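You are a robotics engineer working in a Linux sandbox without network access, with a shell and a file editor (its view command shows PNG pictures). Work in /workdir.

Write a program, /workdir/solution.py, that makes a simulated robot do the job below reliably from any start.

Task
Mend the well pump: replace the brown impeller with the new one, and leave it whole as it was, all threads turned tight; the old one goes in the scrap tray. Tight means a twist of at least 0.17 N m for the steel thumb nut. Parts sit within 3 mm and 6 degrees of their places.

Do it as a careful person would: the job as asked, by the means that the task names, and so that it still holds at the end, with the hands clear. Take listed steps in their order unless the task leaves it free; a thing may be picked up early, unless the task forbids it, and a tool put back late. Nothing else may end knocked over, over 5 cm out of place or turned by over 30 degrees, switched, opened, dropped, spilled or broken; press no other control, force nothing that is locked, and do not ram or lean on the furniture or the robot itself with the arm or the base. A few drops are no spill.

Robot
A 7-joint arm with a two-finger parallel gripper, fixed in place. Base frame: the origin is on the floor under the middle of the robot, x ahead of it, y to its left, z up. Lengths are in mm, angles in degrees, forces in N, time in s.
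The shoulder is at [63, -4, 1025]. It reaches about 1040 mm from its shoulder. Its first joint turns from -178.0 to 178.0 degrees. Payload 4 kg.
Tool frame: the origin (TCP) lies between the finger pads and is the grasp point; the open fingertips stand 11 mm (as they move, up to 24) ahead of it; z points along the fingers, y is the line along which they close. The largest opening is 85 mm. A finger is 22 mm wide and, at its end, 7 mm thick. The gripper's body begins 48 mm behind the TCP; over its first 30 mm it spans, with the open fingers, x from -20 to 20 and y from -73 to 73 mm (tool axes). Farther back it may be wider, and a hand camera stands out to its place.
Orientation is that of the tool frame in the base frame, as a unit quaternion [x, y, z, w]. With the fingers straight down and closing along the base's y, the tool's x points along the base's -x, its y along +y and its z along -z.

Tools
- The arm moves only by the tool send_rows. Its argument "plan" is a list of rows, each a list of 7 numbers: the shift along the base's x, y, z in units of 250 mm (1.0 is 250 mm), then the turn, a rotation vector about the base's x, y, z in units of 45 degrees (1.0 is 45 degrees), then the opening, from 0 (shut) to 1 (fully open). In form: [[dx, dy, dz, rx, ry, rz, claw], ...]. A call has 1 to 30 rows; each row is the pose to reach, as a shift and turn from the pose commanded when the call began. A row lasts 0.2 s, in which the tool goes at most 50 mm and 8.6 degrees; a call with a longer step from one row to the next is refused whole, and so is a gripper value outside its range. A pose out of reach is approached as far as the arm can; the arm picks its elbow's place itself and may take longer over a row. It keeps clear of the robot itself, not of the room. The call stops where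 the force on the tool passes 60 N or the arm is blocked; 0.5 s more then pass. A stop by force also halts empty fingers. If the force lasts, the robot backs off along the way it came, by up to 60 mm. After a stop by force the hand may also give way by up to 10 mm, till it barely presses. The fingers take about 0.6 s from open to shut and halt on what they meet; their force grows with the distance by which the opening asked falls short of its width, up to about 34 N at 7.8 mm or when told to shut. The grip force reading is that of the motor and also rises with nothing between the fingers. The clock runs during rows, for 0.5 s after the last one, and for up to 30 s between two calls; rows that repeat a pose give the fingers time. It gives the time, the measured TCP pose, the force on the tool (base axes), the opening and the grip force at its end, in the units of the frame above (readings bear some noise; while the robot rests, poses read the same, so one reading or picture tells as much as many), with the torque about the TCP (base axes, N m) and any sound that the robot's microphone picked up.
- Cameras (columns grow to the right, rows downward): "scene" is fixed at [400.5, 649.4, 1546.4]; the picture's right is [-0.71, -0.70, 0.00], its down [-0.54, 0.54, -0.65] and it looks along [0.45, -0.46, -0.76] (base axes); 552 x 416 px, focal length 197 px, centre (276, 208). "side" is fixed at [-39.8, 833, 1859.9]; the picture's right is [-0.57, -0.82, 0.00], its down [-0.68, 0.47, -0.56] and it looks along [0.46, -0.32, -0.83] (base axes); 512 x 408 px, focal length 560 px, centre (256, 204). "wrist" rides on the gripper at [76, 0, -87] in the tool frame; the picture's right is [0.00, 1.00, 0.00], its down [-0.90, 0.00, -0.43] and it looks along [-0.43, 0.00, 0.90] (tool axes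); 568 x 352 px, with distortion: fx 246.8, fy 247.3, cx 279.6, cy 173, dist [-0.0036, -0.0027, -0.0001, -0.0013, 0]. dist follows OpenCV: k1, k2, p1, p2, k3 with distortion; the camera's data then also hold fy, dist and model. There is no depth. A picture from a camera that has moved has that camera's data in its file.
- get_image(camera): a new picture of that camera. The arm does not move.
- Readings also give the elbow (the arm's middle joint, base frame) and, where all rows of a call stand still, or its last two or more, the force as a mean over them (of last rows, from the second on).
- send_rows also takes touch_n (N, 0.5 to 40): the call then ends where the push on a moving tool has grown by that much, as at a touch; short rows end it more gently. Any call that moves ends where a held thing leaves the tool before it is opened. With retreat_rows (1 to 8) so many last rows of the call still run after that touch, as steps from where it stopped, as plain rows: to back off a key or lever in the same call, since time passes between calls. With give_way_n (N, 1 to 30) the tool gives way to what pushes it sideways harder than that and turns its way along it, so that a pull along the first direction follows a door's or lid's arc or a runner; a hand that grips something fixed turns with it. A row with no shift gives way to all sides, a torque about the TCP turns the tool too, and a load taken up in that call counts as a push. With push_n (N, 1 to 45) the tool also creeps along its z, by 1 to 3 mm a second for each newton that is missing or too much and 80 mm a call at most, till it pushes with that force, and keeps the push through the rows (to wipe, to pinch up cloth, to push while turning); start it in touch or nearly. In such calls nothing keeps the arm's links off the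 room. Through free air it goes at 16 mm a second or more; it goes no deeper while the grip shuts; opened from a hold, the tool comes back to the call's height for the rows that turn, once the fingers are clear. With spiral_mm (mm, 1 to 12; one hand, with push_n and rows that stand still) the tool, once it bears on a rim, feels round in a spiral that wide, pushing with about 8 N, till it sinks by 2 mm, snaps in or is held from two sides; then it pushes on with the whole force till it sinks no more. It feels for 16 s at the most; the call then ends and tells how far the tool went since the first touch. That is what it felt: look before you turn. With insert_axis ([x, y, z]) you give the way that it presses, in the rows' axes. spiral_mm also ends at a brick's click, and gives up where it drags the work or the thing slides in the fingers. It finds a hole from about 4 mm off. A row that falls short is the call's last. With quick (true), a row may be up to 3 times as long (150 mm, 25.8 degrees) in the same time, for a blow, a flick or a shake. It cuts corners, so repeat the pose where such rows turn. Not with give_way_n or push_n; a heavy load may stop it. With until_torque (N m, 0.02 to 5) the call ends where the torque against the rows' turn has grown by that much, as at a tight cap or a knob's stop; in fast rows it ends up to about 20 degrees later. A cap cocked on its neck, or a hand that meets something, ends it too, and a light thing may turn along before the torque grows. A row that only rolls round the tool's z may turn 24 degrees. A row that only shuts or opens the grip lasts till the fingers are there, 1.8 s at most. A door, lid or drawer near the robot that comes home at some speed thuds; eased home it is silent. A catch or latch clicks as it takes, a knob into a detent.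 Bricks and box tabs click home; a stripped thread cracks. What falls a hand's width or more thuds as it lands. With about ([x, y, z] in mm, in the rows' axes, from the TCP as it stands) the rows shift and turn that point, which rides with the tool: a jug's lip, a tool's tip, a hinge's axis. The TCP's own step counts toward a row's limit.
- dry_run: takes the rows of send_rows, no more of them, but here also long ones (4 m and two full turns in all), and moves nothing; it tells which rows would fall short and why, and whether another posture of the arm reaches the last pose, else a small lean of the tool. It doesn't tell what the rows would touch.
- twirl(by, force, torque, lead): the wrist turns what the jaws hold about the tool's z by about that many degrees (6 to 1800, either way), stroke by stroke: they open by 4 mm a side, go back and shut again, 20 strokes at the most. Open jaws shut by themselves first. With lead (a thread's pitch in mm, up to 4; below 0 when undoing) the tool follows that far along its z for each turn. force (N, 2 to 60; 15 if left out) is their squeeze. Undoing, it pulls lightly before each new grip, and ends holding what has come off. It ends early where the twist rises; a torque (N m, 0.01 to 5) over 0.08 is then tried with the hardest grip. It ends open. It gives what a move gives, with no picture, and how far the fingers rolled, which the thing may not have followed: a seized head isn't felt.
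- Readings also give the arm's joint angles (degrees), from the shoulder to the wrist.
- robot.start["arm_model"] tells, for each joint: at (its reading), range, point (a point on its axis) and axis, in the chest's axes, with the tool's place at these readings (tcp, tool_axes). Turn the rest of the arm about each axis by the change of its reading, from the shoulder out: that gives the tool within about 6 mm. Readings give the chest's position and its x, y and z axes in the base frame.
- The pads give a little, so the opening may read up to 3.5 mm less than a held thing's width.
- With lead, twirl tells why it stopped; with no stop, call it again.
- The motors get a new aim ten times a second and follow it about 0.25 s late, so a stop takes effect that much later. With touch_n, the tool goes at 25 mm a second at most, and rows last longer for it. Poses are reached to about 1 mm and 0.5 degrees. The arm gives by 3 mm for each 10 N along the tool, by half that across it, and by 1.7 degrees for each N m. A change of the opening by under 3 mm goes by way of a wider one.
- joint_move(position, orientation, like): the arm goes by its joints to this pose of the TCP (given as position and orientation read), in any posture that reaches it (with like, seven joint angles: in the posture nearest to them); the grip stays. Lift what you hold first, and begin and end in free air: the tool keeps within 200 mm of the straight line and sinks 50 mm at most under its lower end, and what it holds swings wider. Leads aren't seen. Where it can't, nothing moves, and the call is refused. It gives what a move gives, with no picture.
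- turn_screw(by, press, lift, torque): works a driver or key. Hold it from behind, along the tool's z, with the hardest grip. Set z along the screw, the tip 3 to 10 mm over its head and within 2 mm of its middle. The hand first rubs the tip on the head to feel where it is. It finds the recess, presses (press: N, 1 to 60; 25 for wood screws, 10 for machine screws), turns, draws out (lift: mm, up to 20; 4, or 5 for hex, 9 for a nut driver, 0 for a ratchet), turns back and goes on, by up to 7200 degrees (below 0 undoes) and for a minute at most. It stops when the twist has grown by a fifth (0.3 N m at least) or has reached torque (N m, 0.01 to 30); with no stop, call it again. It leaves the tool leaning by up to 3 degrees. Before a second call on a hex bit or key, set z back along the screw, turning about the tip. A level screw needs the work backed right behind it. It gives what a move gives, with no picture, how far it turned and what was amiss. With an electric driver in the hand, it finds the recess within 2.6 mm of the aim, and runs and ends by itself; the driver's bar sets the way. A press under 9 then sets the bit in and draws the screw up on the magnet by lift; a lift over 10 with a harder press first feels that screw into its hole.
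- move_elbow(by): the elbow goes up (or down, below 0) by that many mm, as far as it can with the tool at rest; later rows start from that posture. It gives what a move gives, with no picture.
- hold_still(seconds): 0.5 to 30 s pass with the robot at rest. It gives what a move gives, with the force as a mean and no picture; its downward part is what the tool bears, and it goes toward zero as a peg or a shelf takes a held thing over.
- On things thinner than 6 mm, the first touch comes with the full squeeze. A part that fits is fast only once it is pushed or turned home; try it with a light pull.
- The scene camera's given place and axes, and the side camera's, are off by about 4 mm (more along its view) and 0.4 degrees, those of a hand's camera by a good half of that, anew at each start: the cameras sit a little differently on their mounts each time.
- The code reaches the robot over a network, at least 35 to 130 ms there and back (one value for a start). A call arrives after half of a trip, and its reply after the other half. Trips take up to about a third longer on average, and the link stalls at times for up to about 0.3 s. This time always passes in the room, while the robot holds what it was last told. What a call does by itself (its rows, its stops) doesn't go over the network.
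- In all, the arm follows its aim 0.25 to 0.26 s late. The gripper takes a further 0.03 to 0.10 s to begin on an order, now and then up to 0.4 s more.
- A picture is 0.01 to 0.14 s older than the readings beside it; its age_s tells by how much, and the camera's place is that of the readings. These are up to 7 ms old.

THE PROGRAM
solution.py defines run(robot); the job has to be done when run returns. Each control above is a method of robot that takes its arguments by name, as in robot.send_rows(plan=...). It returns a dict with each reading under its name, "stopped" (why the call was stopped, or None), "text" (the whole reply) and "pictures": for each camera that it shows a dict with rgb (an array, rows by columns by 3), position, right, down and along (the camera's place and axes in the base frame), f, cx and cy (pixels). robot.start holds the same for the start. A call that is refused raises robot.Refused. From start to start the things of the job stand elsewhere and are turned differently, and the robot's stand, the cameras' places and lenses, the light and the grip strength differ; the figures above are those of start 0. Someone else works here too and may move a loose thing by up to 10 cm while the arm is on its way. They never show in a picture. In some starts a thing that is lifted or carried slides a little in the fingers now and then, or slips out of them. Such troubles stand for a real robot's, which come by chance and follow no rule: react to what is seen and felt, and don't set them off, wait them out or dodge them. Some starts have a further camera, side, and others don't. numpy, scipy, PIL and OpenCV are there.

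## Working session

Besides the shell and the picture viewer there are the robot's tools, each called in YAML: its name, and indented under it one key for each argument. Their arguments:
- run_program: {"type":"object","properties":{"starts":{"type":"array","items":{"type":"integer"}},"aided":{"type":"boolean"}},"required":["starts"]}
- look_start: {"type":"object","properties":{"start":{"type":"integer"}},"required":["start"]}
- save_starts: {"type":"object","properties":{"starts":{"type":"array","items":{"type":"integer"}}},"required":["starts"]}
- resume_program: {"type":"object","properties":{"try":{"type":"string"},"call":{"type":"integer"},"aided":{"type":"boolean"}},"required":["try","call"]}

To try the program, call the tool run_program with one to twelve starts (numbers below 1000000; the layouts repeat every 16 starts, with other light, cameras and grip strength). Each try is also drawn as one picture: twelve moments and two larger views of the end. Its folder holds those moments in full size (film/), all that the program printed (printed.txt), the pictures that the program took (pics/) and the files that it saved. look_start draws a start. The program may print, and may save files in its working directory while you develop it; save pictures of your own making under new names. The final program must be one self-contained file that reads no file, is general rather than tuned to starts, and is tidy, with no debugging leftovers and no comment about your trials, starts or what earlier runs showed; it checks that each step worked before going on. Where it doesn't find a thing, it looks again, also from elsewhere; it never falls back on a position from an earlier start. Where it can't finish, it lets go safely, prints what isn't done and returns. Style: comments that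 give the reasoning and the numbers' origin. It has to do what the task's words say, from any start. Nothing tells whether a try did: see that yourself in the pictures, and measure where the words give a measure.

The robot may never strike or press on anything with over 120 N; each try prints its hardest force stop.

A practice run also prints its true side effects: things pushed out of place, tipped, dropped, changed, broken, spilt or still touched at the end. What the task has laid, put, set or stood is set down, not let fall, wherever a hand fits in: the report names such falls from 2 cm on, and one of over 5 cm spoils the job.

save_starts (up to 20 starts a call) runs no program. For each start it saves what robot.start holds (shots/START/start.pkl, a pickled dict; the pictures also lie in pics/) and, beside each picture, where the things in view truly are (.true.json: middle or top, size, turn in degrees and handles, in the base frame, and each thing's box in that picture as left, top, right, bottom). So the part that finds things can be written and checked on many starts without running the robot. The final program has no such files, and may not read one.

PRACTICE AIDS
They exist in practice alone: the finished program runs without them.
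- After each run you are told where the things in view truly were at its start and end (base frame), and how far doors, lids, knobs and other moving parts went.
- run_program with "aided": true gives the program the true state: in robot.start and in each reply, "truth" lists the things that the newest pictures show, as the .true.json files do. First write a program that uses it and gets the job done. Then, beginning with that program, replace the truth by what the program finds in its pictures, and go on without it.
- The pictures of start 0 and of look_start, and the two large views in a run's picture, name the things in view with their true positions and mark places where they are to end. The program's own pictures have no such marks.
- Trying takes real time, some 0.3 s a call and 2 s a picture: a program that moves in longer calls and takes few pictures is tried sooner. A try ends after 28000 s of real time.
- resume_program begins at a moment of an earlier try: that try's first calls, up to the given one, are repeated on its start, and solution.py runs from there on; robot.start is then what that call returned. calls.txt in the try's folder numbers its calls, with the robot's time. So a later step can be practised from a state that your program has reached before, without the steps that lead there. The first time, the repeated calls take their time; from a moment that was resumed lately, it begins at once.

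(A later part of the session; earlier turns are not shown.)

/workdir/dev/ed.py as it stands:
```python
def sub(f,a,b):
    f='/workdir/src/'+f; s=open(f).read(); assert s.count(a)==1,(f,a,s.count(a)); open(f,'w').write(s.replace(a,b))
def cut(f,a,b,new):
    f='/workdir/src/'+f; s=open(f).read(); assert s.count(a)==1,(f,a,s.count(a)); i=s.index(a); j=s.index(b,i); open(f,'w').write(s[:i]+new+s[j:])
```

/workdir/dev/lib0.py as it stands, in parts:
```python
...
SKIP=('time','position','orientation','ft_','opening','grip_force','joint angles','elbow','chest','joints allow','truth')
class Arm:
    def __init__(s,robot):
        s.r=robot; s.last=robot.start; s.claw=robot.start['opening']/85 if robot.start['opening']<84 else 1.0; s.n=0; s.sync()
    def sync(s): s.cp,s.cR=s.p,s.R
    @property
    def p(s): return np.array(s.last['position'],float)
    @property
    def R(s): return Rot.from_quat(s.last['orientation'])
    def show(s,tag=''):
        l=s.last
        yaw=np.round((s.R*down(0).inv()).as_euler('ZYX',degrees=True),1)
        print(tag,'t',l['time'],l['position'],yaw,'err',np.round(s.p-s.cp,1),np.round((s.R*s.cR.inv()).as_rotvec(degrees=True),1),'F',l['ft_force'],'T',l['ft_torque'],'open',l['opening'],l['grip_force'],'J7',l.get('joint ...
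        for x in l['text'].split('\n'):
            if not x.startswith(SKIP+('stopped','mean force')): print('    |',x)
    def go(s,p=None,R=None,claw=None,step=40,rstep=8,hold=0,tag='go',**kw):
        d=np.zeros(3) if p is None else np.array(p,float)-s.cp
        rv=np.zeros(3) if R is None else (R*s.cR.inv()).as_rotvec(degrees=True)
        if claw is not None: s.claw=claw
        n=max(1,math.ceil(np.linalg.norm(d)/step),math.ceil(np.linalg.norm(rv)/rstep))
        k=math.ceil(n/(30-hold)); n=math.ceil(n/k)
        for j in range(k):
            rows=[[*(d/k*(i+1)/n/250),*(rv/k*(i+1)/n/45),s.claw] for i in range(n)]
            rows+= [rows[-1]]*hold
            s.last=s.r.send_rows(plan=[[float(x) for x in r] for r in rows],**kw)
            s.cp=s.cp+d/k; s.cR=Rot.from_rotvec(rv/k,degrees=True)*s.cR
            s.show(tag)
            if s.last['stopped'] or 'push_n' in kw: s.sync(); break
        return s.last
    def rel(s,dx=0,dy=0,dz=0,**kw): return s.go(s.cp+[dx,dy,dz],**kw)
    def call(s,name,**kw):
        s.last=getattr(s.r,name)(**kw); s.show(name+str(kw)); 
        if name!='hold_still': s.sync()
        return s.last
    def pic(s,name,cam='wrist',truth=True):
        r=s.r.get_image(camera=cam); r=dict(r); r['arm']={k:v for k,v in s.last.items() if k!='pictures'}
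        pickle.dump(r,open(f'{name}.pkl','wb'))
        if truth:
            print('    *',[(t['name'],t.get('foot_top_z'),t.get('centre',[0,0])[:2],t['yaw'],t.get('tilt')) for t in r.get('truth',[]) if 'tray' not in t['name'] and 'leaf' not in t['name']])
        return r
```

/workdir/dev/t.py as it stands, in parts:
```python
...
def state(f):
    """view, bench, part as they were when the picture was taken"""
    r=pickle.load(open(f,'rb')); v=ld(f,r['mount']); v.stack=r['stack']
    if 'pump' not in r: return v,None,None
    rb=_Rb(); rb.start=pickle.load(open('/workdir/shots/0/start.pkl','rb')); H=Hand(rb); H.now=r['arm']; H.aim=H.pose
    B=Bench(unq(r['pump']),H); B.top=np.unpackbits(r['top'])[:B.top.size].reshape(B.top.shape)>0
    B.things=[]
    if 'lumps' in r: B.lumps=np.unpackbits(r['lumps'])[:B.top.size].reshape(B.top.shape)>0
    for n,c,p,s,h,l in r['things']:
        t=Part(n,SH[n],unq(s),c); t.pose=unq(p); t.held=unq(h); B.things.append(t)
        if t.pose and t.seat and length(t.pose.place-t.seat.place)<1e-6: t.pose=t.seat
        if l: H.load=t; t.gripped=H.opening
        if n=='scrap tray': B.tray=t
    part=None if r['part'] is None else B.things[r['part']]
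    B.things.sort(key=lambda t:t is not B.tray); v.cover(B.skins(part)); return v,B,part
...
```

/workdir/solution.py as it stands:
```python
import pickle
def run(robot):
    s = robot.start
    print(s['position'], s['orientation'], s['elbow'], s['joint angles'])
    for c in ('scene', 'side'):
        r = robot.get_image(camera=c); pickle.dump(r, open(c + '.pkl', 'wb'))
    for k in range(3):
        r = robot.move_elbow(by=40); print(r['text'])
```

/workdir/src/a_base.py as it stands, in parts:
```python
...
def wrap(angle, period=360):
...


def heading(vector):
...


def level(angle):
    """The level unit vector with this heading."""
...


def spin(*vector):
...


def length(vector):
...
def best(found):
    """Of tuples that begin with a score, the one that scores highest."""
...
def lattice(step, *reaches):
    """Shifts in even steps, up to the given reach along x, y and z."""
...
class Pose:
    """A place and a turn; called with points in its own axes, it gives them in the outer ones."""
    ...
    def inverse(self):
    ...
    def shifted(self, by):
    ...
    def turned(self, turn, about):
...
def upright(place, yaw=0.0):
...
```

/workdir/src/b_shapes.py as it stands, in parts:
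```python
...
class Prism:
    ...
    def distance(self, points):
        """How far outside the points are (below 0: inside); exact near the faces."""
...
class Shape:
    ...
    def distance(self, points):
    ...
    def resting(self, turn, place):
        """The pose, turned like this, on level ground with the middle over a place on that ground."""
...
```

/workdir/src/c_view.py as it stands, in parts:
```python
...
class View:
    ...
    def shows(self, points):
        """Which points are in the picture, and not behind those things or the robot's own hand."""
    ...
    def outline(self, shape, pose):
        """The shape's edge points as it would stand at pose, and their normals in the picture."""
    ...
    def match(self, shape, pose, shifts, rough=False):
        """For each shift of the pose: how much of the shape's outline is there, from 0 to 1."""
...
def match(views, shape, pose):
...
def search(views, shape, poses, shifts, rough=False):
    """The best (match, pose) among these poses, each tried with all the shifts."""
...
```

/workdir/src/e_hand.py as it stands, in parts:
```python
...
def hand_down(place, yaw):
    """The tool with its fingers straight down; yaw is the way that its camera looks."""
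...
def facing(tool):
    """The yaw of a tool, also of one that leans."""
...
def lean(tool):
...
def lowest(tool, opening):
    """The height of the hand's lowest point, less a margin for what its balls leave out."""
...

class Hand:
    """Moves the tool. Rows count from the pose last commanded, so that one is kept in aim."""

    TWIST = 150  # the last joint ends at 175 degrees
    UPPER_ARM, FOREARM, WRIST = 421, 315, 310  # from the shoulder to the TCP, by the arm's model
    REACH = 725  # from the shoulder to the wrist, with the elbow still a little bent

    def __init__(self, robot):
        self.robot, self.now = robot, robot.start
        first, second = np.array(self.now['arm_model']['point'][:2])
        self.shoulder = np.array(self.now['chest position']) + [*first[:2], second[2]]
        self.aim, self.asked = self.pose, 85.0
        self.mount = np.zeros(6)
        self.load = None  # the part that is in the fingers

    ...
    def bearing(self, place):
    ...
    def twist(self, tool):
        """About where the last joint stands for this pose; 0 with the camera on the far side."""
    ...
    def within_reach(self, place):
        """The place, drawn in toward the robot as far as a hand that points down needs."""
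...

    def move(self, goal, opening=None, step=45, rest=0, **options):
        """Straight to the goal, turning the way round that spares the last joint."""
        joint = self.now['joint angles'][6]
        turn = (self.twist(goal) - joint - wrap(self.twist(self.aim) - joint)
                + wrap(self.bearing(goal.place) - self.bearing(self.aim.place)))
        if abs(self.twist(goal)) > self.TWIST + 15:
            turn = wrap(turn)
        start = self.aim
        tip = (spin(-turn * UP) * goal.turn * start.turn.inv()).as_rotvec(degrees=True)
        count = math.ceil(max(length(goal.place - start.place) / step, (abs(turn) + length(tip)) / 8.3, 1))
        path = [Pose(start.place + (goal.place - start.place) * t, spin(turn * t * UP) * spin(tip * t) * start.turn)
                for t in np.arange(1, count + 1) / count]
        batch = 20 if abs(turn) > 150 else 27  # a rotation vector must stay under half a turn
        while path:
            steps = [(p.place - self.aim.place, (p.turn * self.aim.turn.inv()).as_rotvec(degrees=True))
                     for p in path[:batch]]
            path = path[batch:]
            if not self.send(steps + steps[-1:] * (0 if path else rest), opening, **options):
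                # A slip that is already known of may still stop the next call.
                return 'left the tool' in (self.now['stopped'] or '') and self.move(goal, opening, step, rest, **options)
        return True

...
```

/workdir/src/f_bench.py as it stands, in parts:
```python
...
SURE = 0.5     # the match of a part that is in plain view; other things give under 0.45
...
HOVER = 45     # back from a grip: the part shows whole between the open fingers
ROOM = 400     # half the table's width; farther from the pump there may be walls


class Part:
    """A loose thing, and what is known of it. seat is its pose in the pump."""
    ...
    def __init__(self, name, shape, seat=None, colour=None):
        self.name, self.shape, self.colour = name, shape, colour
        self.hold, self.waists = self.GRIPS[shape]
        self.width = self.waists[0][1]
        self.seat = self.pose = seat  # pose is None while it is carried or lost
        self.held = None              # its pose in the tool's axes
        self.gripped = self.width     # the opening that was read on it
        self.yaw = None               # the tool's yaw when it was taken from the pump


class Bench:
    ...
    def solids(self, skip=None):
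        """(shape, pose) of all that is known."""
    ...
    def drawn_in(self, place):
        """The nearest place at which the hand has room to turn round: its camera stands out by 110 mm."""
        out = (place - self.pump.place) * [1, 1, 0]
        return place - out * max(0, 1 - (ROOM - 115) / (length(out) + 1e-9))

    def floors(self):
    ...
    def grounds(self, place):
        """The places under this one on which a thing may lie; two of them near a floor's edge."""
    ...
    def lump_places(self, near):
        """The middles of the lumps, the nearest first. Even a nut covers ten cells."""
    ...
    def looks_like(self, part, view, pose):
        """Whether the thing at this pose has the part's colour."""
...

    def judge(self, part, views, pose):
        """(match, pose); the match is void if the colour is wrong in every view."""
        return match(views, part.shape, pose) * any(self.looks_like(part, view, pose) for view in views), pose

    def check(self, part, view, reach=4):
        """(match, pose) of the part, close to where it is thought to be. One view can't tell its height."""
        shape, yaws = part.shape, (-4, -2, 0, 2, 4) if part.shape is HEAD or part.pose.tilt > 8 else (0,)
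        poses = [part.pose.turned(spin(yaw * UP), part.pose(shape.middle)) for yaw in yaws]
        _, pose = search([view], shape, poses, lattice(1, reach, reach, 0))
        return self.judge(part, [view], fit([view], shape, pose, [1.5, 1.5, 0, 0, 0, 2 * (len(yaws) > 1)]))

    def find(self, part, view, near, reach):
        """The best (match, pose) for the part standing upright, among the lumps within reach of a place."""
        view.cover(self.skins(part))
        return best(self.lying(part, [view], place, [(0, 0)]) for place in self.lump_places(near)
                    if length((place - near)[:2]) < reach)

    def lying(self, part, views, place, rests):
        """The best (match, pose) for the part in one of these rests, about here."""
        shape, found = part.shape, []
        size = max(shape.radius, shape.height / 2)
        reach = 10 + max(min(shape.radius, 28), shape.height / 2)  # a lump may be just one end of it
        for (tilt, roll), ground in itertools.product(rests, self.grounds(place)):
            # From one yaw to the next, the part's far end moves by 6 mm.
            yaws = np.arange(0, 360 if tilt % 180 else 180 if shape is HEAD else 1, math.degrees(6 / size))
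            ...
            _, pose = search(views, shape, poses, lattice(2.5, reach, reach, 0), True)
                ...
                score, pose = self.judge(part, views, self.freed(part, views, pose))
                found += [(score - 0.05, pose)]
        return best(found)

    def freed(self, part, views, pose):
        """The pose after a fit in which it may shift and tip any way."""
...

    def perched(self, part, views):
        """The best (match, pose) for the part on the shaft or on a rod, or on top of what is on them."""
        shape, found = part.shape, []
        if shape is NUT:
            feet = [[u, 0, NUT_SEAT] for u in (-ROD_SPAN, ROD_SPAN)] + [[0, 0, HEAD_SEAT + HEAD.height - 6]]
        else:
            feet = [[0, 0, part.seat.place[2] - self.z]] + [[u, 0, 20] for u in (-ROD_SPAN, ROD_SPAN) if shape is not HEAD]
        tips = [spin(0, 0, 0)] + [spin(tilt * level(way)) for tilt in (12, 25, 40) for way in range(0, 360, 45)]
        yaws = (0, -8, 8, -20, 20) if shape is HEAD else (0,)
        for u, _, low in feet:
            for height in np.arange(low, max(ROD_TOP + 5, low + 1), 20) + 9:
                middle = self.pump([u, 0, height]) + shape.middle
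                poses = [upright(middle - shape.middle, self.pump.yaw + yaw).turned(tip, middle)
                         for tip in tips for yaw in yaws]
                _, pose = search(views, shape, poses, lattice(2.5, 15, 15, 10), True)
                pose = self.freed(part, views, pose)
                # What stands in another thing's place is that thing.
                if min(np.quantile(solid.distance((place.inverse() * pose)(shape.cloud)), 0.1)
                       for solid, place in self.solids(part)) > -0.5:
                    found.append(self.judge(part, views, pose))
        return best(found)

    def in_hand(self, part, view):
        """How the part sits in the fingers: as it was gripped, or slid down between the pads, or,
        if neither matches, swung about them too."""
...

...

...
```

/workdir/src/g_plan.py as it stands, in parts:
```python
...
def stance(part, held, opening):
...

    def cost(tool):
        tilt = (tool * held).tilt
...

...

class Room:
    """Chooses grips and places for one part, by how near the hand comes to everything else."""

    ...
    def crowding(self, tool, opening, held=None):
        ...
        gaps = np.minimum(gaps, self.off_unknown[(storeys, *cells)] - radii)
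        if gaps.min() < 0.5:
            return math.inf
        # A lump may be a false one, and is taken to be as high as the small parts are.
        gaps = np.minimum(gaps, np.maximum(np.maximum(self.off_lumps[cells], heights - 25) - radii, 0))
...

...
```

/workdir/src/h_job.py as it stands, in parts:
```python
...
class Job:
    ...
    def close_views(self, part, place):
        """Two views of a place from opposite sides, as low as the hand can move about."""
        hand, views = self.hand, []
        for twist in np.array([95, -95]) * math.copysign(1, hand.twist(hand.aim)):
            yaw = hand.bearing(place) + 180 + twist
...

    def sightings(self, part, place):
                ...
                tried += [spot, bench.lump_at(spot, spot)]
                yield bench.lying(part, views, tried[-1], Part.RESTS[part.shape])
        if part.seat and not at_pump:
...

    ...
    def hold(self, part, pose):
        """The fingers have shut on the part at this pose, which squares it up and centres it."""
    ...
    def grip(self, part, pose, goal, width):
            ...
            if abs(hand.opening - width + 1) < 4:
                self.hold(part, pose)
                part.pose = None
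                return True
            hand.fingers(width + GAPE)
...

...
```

View /tmp/m.png

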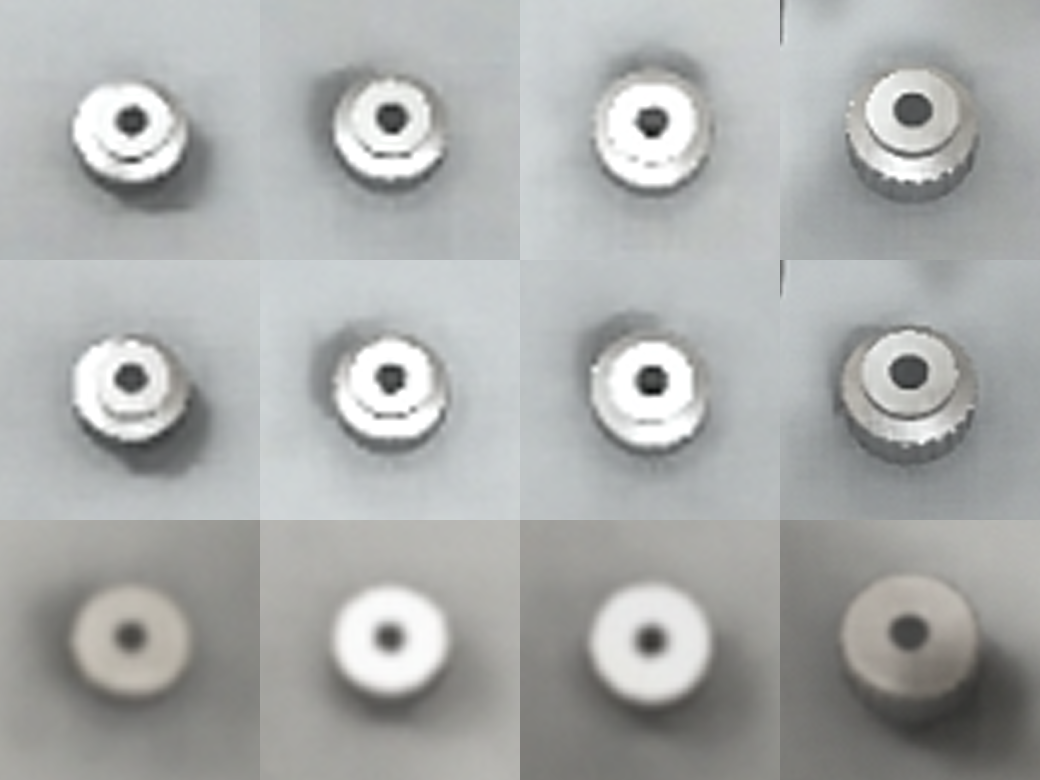

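```bash
cd /workdir && cp -r src /tmp/src_v2 && cat > /tmp/e5.py <<'E'
exec(open('/workdir/dev/ed.py').read())
# ---- arm model
sub('e_hand.py','''class Hand:
    """Moves the tool.''','''class Arm:
    """The arm's model, which tells beforehand what its joints will do."""

    def __init__(self, start):
        model = start['arm_model']
        self.at, self.axes, self.limits = (np.array(model[key], float) for key in ('at', 'axis', 'range'))
        self.points = np.array(model['point']) + start['chest position']
        self.tcp, self.tool_axes = np.array(model['tcp']) + start['chest position'], np.transpose(model['tool_axes'])
        self.shoulder = np.array([*self.points[0, :2], self.points[1, 2]])

    def links(self, joints):
        """The tool's place and axes at these joint angles, and each joint's place and axis."""
        turn, shift, points, axes = np.eye(3), np.zeros(3), [], []
        for point, axis, angle in zip(self.points, self.axes, np.radians(joints - self.at)):
            points.append(turn @ point + shift)
            axes.append(turn @ axis)
            turn = turn @ cv2.Rodrigues(axis * angle)[0]
            shift = points[-1] - turn @ point
        return turn @ self.tcp + shift, turn @ self.tool_axes, np.array(points), np.array(axes)

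    def follow(self, joints, path):
        """The joint angles and the elbow's place along a path. The joints move no more than they must."""
        for goal in path:
            place, turn, points, axes = self.links(joints)
            effect = np.r_[np.cross(axes, place - points).T / 1000, axes.T]
            miss = np.r_[(goal.place - place) / 1000, cv2.Rodrigues(goal.turn.as_matrix() @ turn.T)[0].ravel()]
            joints = joints + np.degrees(effect.T @ np.linalg.solve(effect @ effect.T + 1e-4 * np.eye(6), miss))
            yield joints, points[3]


class Hand:
    """Moves the tool.''')
sub('e_hand.py','''        first, second = np.array(self.now['arm_model']['point'][:2])
        self.shoulder = np.array(self.now['chest position']) + [*first[:2], second[2]]
''','''        self.arm = Arm(robot.start)
        self.shoulder = self.arm.shoulder
''')
cut('e_hand.py','''    def move(self, goal''','''        while path:''','''    def path(self, start, goal, joint, step=45):
        """The rows' poses on a straight line, turning the way round that spares the last joint, which
        stands at about this angle. Leaning swings the whole arm, so that goes at half speed."""
        turn = (self.twist(goal) - joint - wrap(self.twist(start) - joint)
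                + wrap(self.bearing(goal.place) - self.bearing(start.place)))
        if abs(self.twist(goal)) > self.TWIST + 15:
            turn = wrap(turn)
        tip = (spin(-turn * UP) * goal.turn * start.turn.inv()).as_rotvec(degrees=True)
        count = math.ceil(max(length(goal.place - start.place) / step, (abs(turn) + 2 * length(tip)) / 8.3, 1))
        return [Pose(start.place + (goal.place - start.place) * t, spin(turn * t * UP) * spin(tip * t) * start.turn)
                for t in np.arange(1, count + 1) / count]

    def elbows(self, goal, height):
        """Where the elbow goes if the hand crosses at this height, leans, and comes down to the goal.
        None if a joint nears its end, or the wrist nearly straightens, which makes the arm swing wildly."""
        joints, over = np.array(self.now['joint angles']), Pose([*goal.place[:2], height], goal.turn)
        down = hand_down(self.within_reach(over.place), facing(goal))
        path = (self.path(self.aim, down, joints[6])[::-2][::-1] + self.path(down, over, self.twist(down))
                + self.path(over, goal, self.twist(goal)))
        joints, elbows = map(np.array, zip(*self.arm.follow(joints, path)))
        low, high = self.arm.limits.T
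        return elbows if (joints > low + 3).all() and (joints < high - 1).all() and joints[:, 5].min() > 25 else None

    def move(self, goal, opening=None, step=45, rest=0, **options):
        """Straight to the goal. Tells whether the rows ran to their end."""
        path = self.path(self.aim, goal, self.now['joint angles'][6], step)
        batch = 20 if len(path) > 17 and step > 10 else 27  # a rotation vector must stay under half a turn
''')
sub('e_hand.py','''        batch = 20 if len(path) > 17 and step > 10 else 27  # a rotation vector must stay under half a turn
''','''        batch = 20  # rows; their rotation vectors must stay under half a turn
''')
sub('f_bench.py','''        """The nearest place at which the hand has room to turn round: its camera stands out by 110 mm."""
        out = (place - self.pump.place) * [1, 1, 0]
        return place - out * max(0, 1 - (ROOM - 115) / (length(out) + 1e-9))
''','''        """The nearest place at which the hand has room to turn round. Its camera stands out by 110 mm,
        and the elbow swings by 12 degrees as it turns."""
        out = (place - self.pump.place) * [1, 1, 0]
        place = place - out * max(0, 1 - (ROOM - 115) / (length(out) + 1e-9))
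        aside = wrap(self.hand.bearing(place) - self.hand.bearing(self.pump.place))
        return Pose(place).turned(spin((np.clip(aside, 12 - SWING, SWING - 12) - aside) * UP), self.hand.shoulder).place

    def spares_elbow(self, tool):
        """Whether the elbow, on the way to this pose, keeps to where the room is known to be free:
        close to the shoulder, or toward the pump, or toward a thing that was put out for the robot."""
        hand = self.hand
        elbows = hand.elbows(tool, max(tool.place[2], self.z + 180))
        if elbows is None:
            return False
        ahead = upright(hand.shoulder, hand.bearing(self.pump.place)).inverse()
        laid_out = [heading(ahead(thing.pose.place)) for thing in self.things if thing.pose and thing.laid_out]
        left, right = (max([SWING] + [side * angle + 12 for angle in laid_out]) for side in (1, -1))
        return all(abs(elbow[1]) < 150 or -right < heading(elbow) < left for elbow in ahead(elbows[len(elbows) // 3:]))
''')
sub('f_bench.py','''ROOM = 400     # half the table's width; farther from the pump there may be walls
''','''ROOM = 400     # half the table's width; farther from the pump there may be walls
SWING = 38     # the same as an angle at the shoulder, which is about 500 mm from the table's near half
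''')
sub('f_bench.py','''        self.yaw = None               # the tool's yaw when it was taken from the pump
''','''        self.yaw = None               # the tool's yaw when it was taken from the pump
        self.laid_out = seat is None  # whether it stands where a person put it
''')
sub('h_job.py','''                self.hold(part, pose)
                part.pose = None
''','''                self.hold(part, pose)
                part.pose, part.laid_out = None, False
''')
sub('g_plan.py','''        if gaps.min() < 0.5:
            return math.inf
''','''        if gaps.min() < 0.5 or not self.bench.spares_elbow(hover):
            return math.inf
''')
# ---- stance
cut('g_plan.py','''    def cost(tool):''','''class Room''','''    def option(turn):
        tool = part.shape.resting(turn * held.turn, np.zeros(3)) * held.inverse()
        tilt, drop = (tool * held).tilt, max(0, -lowest(tool, opening))  # the fingers may reach the ground first
        return (tilt + 100 * (part.shape is SLEEVE and 20 < tilt < 85) + 20 * drop + 1e3 * (lean(tool) > 60.5),
                tool.shifted((drop + 0.01) * UP))

    return min(map(option, turns), key=lambda one: one[0])


''')
# ---- telling things
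cut('f_bench.py','''    def judge(self''','''    def check(self''','''    def judge(self, part, views, pose):
        """(match, pose); the match is void if the colour is wrong in every view."""
        return match(views, part.shape, pose) * any(self.looks_like(part, view, pose) for view in views), pose

    def likeliest(self, part, views, found):
        """Of (match, pose) pairs, the one that explains the most. A plain outline matches well where
        a richer one belongs, so each point counts by how much it matches better than chance."""
        def evidence(score, pose):
            # What stands in another thing's place is that thing.
            inside = min(np.quantile(solid.distance((place.inverse() * pose)(part.shape.cloud)), 0.1)
                         for solid, place in self.solids(part))
            points = sum(view.shows(view.outline(part.shape, pose)[0]).sum() for view in views)
            return (score - 0.3) * points if inside > -1.5 or pose is part.seat else -math.inf

        weight, one = best((evidence(*one), one) for one in found if one[0] > 0.3)
        return one if weight > 0 else (0.0, None)

''')
cut('f_bench.py','''        return best(self.lying(part, [view]''','''    def lying''','''        return best(self.lying(part, [view], self.grounds(place), [(0, 0)]) for place in self.lump_places(near)
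                    if length((place - near)[:2]) < reach)

''')
sub('f_bench.py','''    def lying(self, part, views, place, rests):
        """The best (match, pose) for the part in one of these rests, about here."""''','''    def lying(self, part, views, grounds, rests):
        """The best (match, pose) for the part in one of these rests, about one of these places."""''')
sub('f_bench.py','itertools.product(rests, self.grounds(place))','itertools.product(rests, grounds)')
sub('f_bench.py','''                found += [(score - 0.05, pose)]
        return best(found)
''','''                found += [(score - 0.05, pose)]
        return self.likeliest(part, views, found)
''')
cut('f_bench.py','''    def perched(self''','''    def in_hand''','''    def perched(self, part, views):
        """The best (match, pose) for the part in its seat, on the shaft or a rod, or on top of what is on them."""
        shape, found = part.shape, [self.judge(part, views, part.seat)]
        if found[0][0] > SURE and shape is not NUT:
            return found[0]
        if shape is NUT:
            ears = [self.pump([u, 0, NUT_SEAT]) for u in (-40, 40)]
            found = [self.lying(part, views, ears, Part.RESTS[NUT])]
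            feet = [[u, 0, NUT_SEAT] for u in (-ROD_SPAN, ROD_SPAN)] + [[0, 0, HEAD_SEAT + HEAD.height - 6]]
        else:
            feet = [[0, 0, part.seat.place[2] - self.z]] + [[u, 0, 20] for u in (-ROD_SPAN, ROD_SPAN) if shape is not HEAD]
        tips = [spin(0, 0, 0)] + [spin(tilt * level(way)) for tilt in (12, 25, 40) for way in range(0, 360, 45)]
        yaws = (0, -8, 8, -20, 20) if shape is HEAD else (0,)
        for u, _, low in feet:
            for height in np.arange(low, max(ROD_TOP + 5, low + 1), 20) + 9:
                middle = self.pump([u, 0, height]) + shape.middle
                poses = [upright(middle - shape.middle, self.pump.yaw + yaw).turned(tip, middle)
                         for tip in tips for yaw in yaws]
                _, pose = search(views, shape, poses, lattice(2.5, 15, 15, 10), True)
                flipped = [pose * Pose(shape.height * UP, spin(180, 0, 0))] * (shape is NUT)
                found += [self.judge(part, views, self.freed(part, views, pose)) for pose in [pose] + flipped]
        return self.likeliest(part, views, found)

''')
sub('h_job.py','''        """Two views of a place from opposite sides, as low as the hand can move about."""''','''        """Views of a place from three sides, as low as the hand can move about."""''')
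sub('h_job.py','np.array([95, -95]) *','np.array([120, 0, -120]) *')
sub('h_job.py','yield bench.lying(part, views, tried[-1], Part.RESTS[part.shape])','yield bench.lying(part, views, bench.grounds(tried[-1]), Part.RESTS[part.shape])')
E
python /tmp/e5.py && sed -i "s/t=Part(n,SH\[n\],unq(s),c); t.pose/t=Part(n,SH[n],unq(s),c); t.laid_out=n=='scrap tray' or (n=='new impeller' and s is None); t.pose/" dev/t.py && grep -n "def fetch" -A 32 src/h_job.py | head -5
```

```text
327:    def fetch(self, part):
328-        """Pick the part up in the plain grip, wherever it lies by now. If it is on its side or hard
329-        to get at, it is first taken by any grip and stood in the open, as often as that needs."""
330-        bench = self.bench
331-        for _ in range(15):
```

```bash
cd /workdir && cat build.sh && wc -l src/*.py && cat dev/t.py && cat dev/ev.sh dev/lg.sh
```

```text
#!/bin/sh
# build.sh [final | drop | tumble]
cd /workdir
if [ "$1" = final ]; then cat src/[a-y]_*.py > solution.py; else cat src/[a-z]_*.py > solution.py; echo "_MODE = '$1'; _P = ${2:-0.6}" >> solution.py; fi
python -c "import ast;ast.parse(open('solution.py').read())" && wc -l solution.py
   113 src/a_base.py
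   122 src/b_shapes.py
   243 src/c_view.py
    41 src/d_survey.py
   215 src/e_hand.py
   329 src/f_bench.py
   145 src/g_plan.py
   573 src/h_job.py
   103 src/z_dev.py
  1884 total
import sys,glob,pickle,time,json,numpy as np,cv2
from scipy.spatial.transform import Rotation
for _f in sorted(glob.glob('/workdir/src/[a-y]_*.py')): exec(compile(open(_f).read(),_f,'exec'))
np.set_printoptions(suppress=True,precision=2,linewidth=200)
def ld(f,mount=np.zeros(6)):
    r=pickle.load(open(f,'rb')); a=r.get('arm'); p=r['pictures']['wrist']
    if a: tool=Pose(a['position'],Rotation.from_quat(a['orientation'])); op=a['opening']
    else: tool=None; op=85
    v=View(p,mount,tool,op); v.truth=r.get('truth'); v.raw=p['rgb']; v.arm=a; v.file=f
    if tool is None:
        c=Pose([76,0,-87],Rotation.from_matrix(np.array([[0,1,0],[-.9,0,-.43],[-.43,0,.9]]).T)); v.tool=v.told*c.inverse()
    return v
def truth(k):
    T={}
    for f in glob.glob(f'/workdir/shots/{k%16}/pics/*.true.json'):
        j=json.load(open(f)); j=j if isinstance(j,list) else j.get('things',j.get('truth'))
        for t in j: T.setdefault(t['name'],t)
    return T
def sheet(ims,cols=4,out='/tmp/m.png'):
    ims=list(ims)
    while len(ims)%cols: ims.append(ims[0]*0)
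    cv2.imwrite(out,np.vstack([np.hstack(ims[i:i+cols]) for i in range(0,len(ims),cols)])[...,::-1])
def crop(v,items,half=70,size=320,label='',at=None):
    if at is None: at=items[0][1]([0,0,items[0][0].height/2])
    c=v.pixels(at); s=size/(2*half)
    M=np.array([[-s,0,size/2+s*c[0]],[0,-s,size/2+s*c[1]]])
    im=cv2.warpAffine(v.raw,M,(size,size),flags=cv2.INTER_CUBIC)
    for shape,pose in items:
        pts,n=v.outline(shape,pose); sh=v.shows(pts)
        for p,ok in zip(v.pixels(pts)@M[:,:2].T+M[:,2],sh):
            x,y=int(round(p[0])),int(round(p[1]))
            if 0<=x<size and 0<=y<size: im[y:y+2,x:x+2]=(0,255,0) if ok else (255,0,255)
    cv2.putText(im,label,(3,12),0,.4,(255,255,0)); return im
def unq(x): return None if x is None else Pose(x[0],Rotation.from_quat(x[1]))
SH={'nut':NUT,'head':HEAD,'sleeve':SLEEVE,'diffuser':DIFFUSER,'impeller':IMPELLER,'new impeller':IMPELLER,'scrap tray':TRAY}
class _Rb: pass
def state(f):
    """view, bench, part as they were when the picture was taken"""
    r=pickle.load(open(f,'rb')); v=ld(f,r['mount']); v.stack=r['stack']
    if 'pump' not in r: return v,None,None
    rb=_Rb(); rb.start=pickle.load(open('/workdir/shots/0/start.pkl','rb')); H=Hand(rb); H.now=r['arm']; H.aim=H.pose
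    B=Bench(unq(r['pump']),H); B.top=np.unpackbits(r['top'])[:B.top.size].reshape(B.top.shape)>0
    B.things=[]
    if 'lumps' in r: B.lumps=np.unpackbits(r['lumps'])[:B.top.size].reshape(B.top.shape)>0
    for n,c,p,s,h,l in r['things']:
        t=Part(n,SH[n],unq(s),c); t.laid_out=n=='scrap tray' or (n=='new impeller' and s is None); t.pose=unq(p); t.held=unq(h); B.things.append(t)
        if t.pose and t.seat and length(t.pose.place-t.seat.place)<1e-6: t.pose=t.seat
        if l: H.load=t; t.gripped=H.opening
        if n=='scrap tray': B.tray=t
    part=None if r['part'] is None else B.things[r['part']]
    B.things.sort(key=lambda t:t is not B.tray); v.cover(B.skins(part)); return v,B,part
def nearest_truth(v,place,key=''):
    T=[t for t in v.truth or [] if 'centre' in t and key in t['name']]
    return min(T,key=lambda t:length(np.array(t['centre'])-place)) if T else None
#!/bin/sh
# ev.sh run [pattern]: the eventful lines of a log
awk '/^#/{n=$1} /^  (==|!!)|thud|left the|Traceback|Error/{print n, $0}' /workdir/runs/$1/log.txt | grep -vE "${2:-pulls_free|spot_pump|calibrate|genexpr|parking|in_hand|True|touch|check .*(confirm|refit)}" | sed 's/  */ /g; s/array//; s/\.[0-9][0-9]* *\]/]/g' | cut -c1-${3:-150}
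#!/bin/sh
# lg.sh run from to : compact log between call numbers
awk -v a=$2 -v b=$3 '/^#/{n=substr($1,2)+0} n>=a&&n<=b' /workdir/runs/$1/log.txt | sed "s/stopped in row/STOP/; s/: the force on the tool changed by as much as was asked/ touch/; s/: the torque grew by the amount asked/ torque/; s/{'touch_n': \([0-9]*\)}/tn\1/; s/{'until_torque': \([0-9.]*\)}/ut\1/; s/>move / /; s/>fly / /; s/, /,/g; s/  *$//" | cut -c1-${4:-170}
```

```bash
cd /workdir && cat src/a_base.py src/b_shapes.py
```

```text
"""Mend the well pump: strip it down to the brown impeller, scrap that, fit the new one, build it up.

Lengths are in mm, angles in degrees, forces in N. The hand camera does all the measuring: it is
calibrated on the pump itself, and parts are then found by fitting their outlines to its pictures.
"""
import itertools
import math

import cv2
import numpy as np
from scipy import ndimage
from scipy.optimize import least_squares
from scipy.spatial.transform import Rotation

UP = np.array([0.0, 0.0, 1.0])


class Failed(Exception):
    """The job can't go on."""


class Lost(Exception):
    """The part that is being worked on has left the fingers, or is not where it was put."""


def wrap(angle, period=360):
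    return (angle + period / 2) % period - period / 2


def heading(vector):
    return math.degrees(math.atan2(vector[1], vector[0]))


def level(angle):
    """The level unit vector with this heading."""
    return np.array([math.cos(math.radians(angle)), math.sin(math.radians(angle)), 0.0])


def spin(*vector):
    return Rotation.from_rotvec(np.ravel(vector), degrees=True)


def length(vector):
    return float(np.linalg.norm(vector))


def between(a, b):
    """The angle between two vectors."""
    return math.degrees(math.atan2(length(np.cross(a, b)), np.dot(a, b)))


def best(found):
    """Of tuples that begin with a score, the one that scores highest."""
    return max(found, key=lambda one: one[0], default=(0.0, None))


def cheapest(options, surcharge):
    """Of (cost, option) pairs, the option that costs least with its surcharge; None if all are
    endless. The surcharge takes time to work out, so hopeless options are spared it."""
    least, chosen = math.inf, None
    for cost, option in sorted(options, key=lambda one: one[0]):
        if cost >= least:
            break
        cost += surcharge(option)
        if cost < least:
            least, chosen = cost, option
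    return chosen


def lattice(step, *reaches):
    """Shifts in even steps, up to the given reach along x, y and z."""
    lines = [np.arange(-int(reach / step), int(reach / step) + 1) * step for reach in reaches]
    return np.array(list(itertools.product(*lines)), float)


class Pose:
    """A place and a turn; called with points in its own axes, it gives them in the outer ones."""

    def __init__(self, place, turn=Rotation.identity()):
        self.place, self.turn = np.array(place, float), turn

    def __call__(self, points):
        return np.asarray(points, float) @ self.turn.as_matrix().T + self.place

    def __mul__(self, inner):
        return Pose(self(inner.place), self.turn * inner.turn)

    def inverse(self):
        return Pose(-self.turn.inv().apply(self.place), self.turn.inv())

    def shifted(self, by):
        return Pose(self.place + by, self.turn)

    def turned(self, turn, about):
        return Pose(about, turn) * self.shifted(-about)

    @property
    def axis(self):
        return self.turn.apply(UP)

    @property
    def yaw(self):
        return heading(self.turn.apply([1, 0, 0]))

    @property
    def tilt(self):
        return between(self.axis, UP)


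def upright(place, yaw=0.0):
    return Pose(place, spin(yaw * UP))


# ---------------------------------------------------------------- the shapes of the things

class Prism:
    """An upright prism; its section is a circle (given by a radius) or a convex polygon.
    One that is cut out is open at its 'top', at its 'bottom', or right 'through'."""

    def __init__(self, section, low, high, u=0.0, cut=None):
        self.round = np.isscalar(section)
        self.section = section if self.round else np.array(section, float)
        self.low, self.high, self.middle, self.cut = low, high, np.array([u, 0.0]), cut

    def distance(self, points):
        """How far outside the points are (below 0: inside); exact near the faces."""
        flat = points[..., :2] - self.middle
        if self.round:
            side = np.hypot(flat[..., 0], flat[..., 1]) - self.section
        else:
            run = np.roll(self.section, -1, 0) - self.section
            out = run[:, ::-1] * [1, -1] / np.linalg.norm(run, axis=1)[:, None]
            side = (flat @ out.T - (out * self.section).sum(1)).max(-1)
        low = -math.inf if self.cut in ('bottom', 'through') else self.low
        high = math.inf if self.cut in ('top', 'through') else self.high
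        return np.maximum(side, np.maximum(low - points[..., 2], points[..., 2] - high))

    def edges(self, eye, gap):
        """Short strokes (start, end) along both rims and the upright edges, as seen from eye."""
        if self.round:
            steps = max(16, int(2 * math.pi * self.section / gap))
            angles = np.linspace(0, 2 * math.pi, steps + 1)
            rim = self.section * np.c_[np.cos(angles), np.sin(angles)]
            to_eye = eye[:2] - self.middle
            aside = math.degrees(math.acos(min(1, self.section / (length(to_eye) + 1e-9))))
            posts = [self.section * level(heading(to_eye) + s * aside)[:2] for s in (-1, 1) if aside]
        else:
            posts = self.section
            rim = np.vstack([np.linspace(a, b, max(4, int(length(b - a) / gap)), endpoint=False)
                             for a, b in zip(posts, np.roll(posts, -1, 0))] + [posts[:1]])
        lines = [np.c_[rim + self.middle, np.full(len(rim), z)] for z in (self.low, self.high)]
        steps = max(2, int((self.high - self.low) / gap / 2))
        lines += [np.linspace([*(p + self.middle), self.low], [*(p + self.middle), self.high], steps)
                  for p in posts]
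        return np.vstack([line[:-1] for line in lines]), np.vstack([line[1:] for line in lines])


def hexagon(across_flats):
    """Two of its flats face along x."""
    return [across_flats / math.sqrt(3) * level(30 + 60 * k)[:2] for k in range(6)]


def oblong(long, wide):
    return np.array([[1, -1], [1, 1], [-1, 1], [-1, -1]]) * [long / 2, wide / 2]


class Shape:
    """Prisms put together or cut out. The origin is the middle of the underside."""

    def __init__(self, *prisms):
        self.prisms = prisms
        self.height = max(p.high for p in prisms if not p.cut)
        self.radius = max(p.section if p.round else length(p.section[0]) for p in prisms)
        line = np.arange(-self.radius, self.radius + 1, 2.5)
        points = np.stack(np.meshgrid(line, line, np.arange(self.height, 0, -3)), -1).reshape(-1, 3)
        self.cloud = points[np.abs(self.distance(points) + 1) < 1.6]  # points all over its skin
        self.rims = np.vstack([p.edges(1e3 * UP, 6)[0] for p in prisms if not p.cut])
        self.middle = self.height / 2 * UP

    def distance(self, points):
        solid = np.min([p.distance(points) for p in self.prisms if not p.cut], 0)
        return np.max([solid] + [-p.distance(points) for p in self.prisms if p.cut], 0)

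    def resting(self, turn, place):
        """The pose, turned like this, on level ground with the middle over a place on that ground."""
        return Pose(place - [*turn.apply(self.middle)[:2], turn.apply(self.rims)[:, 2].min()], turn)

    def outline(self, eye):
        """Points on the edges that show from eye (in the shape's axes), and the edges' ways."""
        gap = 1.2 + self.radius / 25
        starts, ends = (np.vstack(x) for x in zip(*(p.edges(eye, gap) for p in self.prisms)))
        points, ways = (starts + ends) / 2, ends - starts
        ways /= np.linalg.norm(ways, axis=1)[:, None]
        sight = (eye - points) / np.linalg.norm(eye - points, axis=1)[:, None]
        shows, ray = np.ones(len(points), bool), points + sight
        for _ in range(16):  # toward the eye, each step as long as there is surely air
            air = self.distance(ray)
            shows &= air > -0.3
            ray += sight * np.maximum(air, 1.8)[:, None]
        # A true edge has both matter and air next to it.
        around = self.distance(points[:, None] + 0.6 * (np.indices((2, 2, 2)).reshape(3, 8).T * 2 - 1))
        shows &= (around.min(1) < 0) & (around.max(1) > 0)
        return points[shows], ways[shows]


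# The sizes are those of this type of pump, measured in close pictures and between the fingers.
ROD_SPAN = 52       # of each tie rod from the pump's axis
ROD_TOP = 143.5     # this and the next heights are over the table
SHAFT_TOP = 120
NUT_SEAT, HEAD_SEAT, SLEEVE_SEAT, DIFFUSER_SEAT, IMPELLER_SEAT = 132, 111, 44, 56, 57
STAGE, STAGES = 18, 3
PLATE = (170, 90, 10)
TRAY_SIZE, TRAY_FLOOR = (119, 99), 4

TRAY = Shape(Prism(oblong(*TRAY_SIZE), 0, 28), Prism(oblong(114, 94), TRAY_FLOOR, 28, cut='top'))
BASE = Shape(Prism(oblong(*PLATE[:2]), 0, PLATE[2]), Prism(30, 0, DIFFUSER_SEAT), Prism(4.6, 0, SHAFT_TOP),
             Prism(oblong(128, 24), 0, 20), *(Prism(3, 0, ROD_TOP, u) for u in (-ROD_SPAN, ROD_SPAN)))
SCREW = Shape(Prism(4.3, 0, 2.4))
SCREWS = [(u, v, PLATE[2]) for u in (-72, 72) for v in (-32, 32)]
NUT = Shape(Prism(7, 0, 4), Prism(11.3, 4, 15), Prism(3.2, 0, 15, cut='through'))
SPOUT = Shape(Prism(13, 0, 1), Prism(9, 0, 1, cut='through'))
HEAD = Shape(Prism(24, 0, 11), Prism(28, 11, 21), Prism(oblong(128, 24), 13, 21),
             Prism(hexagon(32), 21, 35), Prism(13, 35, 55), Prism(9, 0, 55, cut='through'),
             *(Prism(4, 13, 21, u, cut='through') for u in (-ROD_SPAN, ROD_SPAN)))
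SLEEVE = Shape(Prism(26.6, 0, 77.8), Prism(24.3, 0, 77.8, cut='through'))
DIFFUSER = Shape(Prism(22.7, 0, 17.8), Prism(8.6, 0, 17.8, cut='through'), Prism(21, 0, 14.8, cut='bottom'))
IMPELLER = Shape(Prism(19, 0, 8), Prism(8, 8, 18), Prism(hexagon(8.6), 0, 18, cut='through'))
HUB = Shape(Prism(8, 0, 10), Prism(hexagon(8.6), 0, 10, cut='through'))


def fingertip(opening):
    """How far the fingertips stand ahead of the TCP; they swing on 57 mm links."""
    return float(np.interp(opening, [0, 24, 38, 54, 70, 85], [24, 24, 22.6, 20, 16, 10.6]))
```

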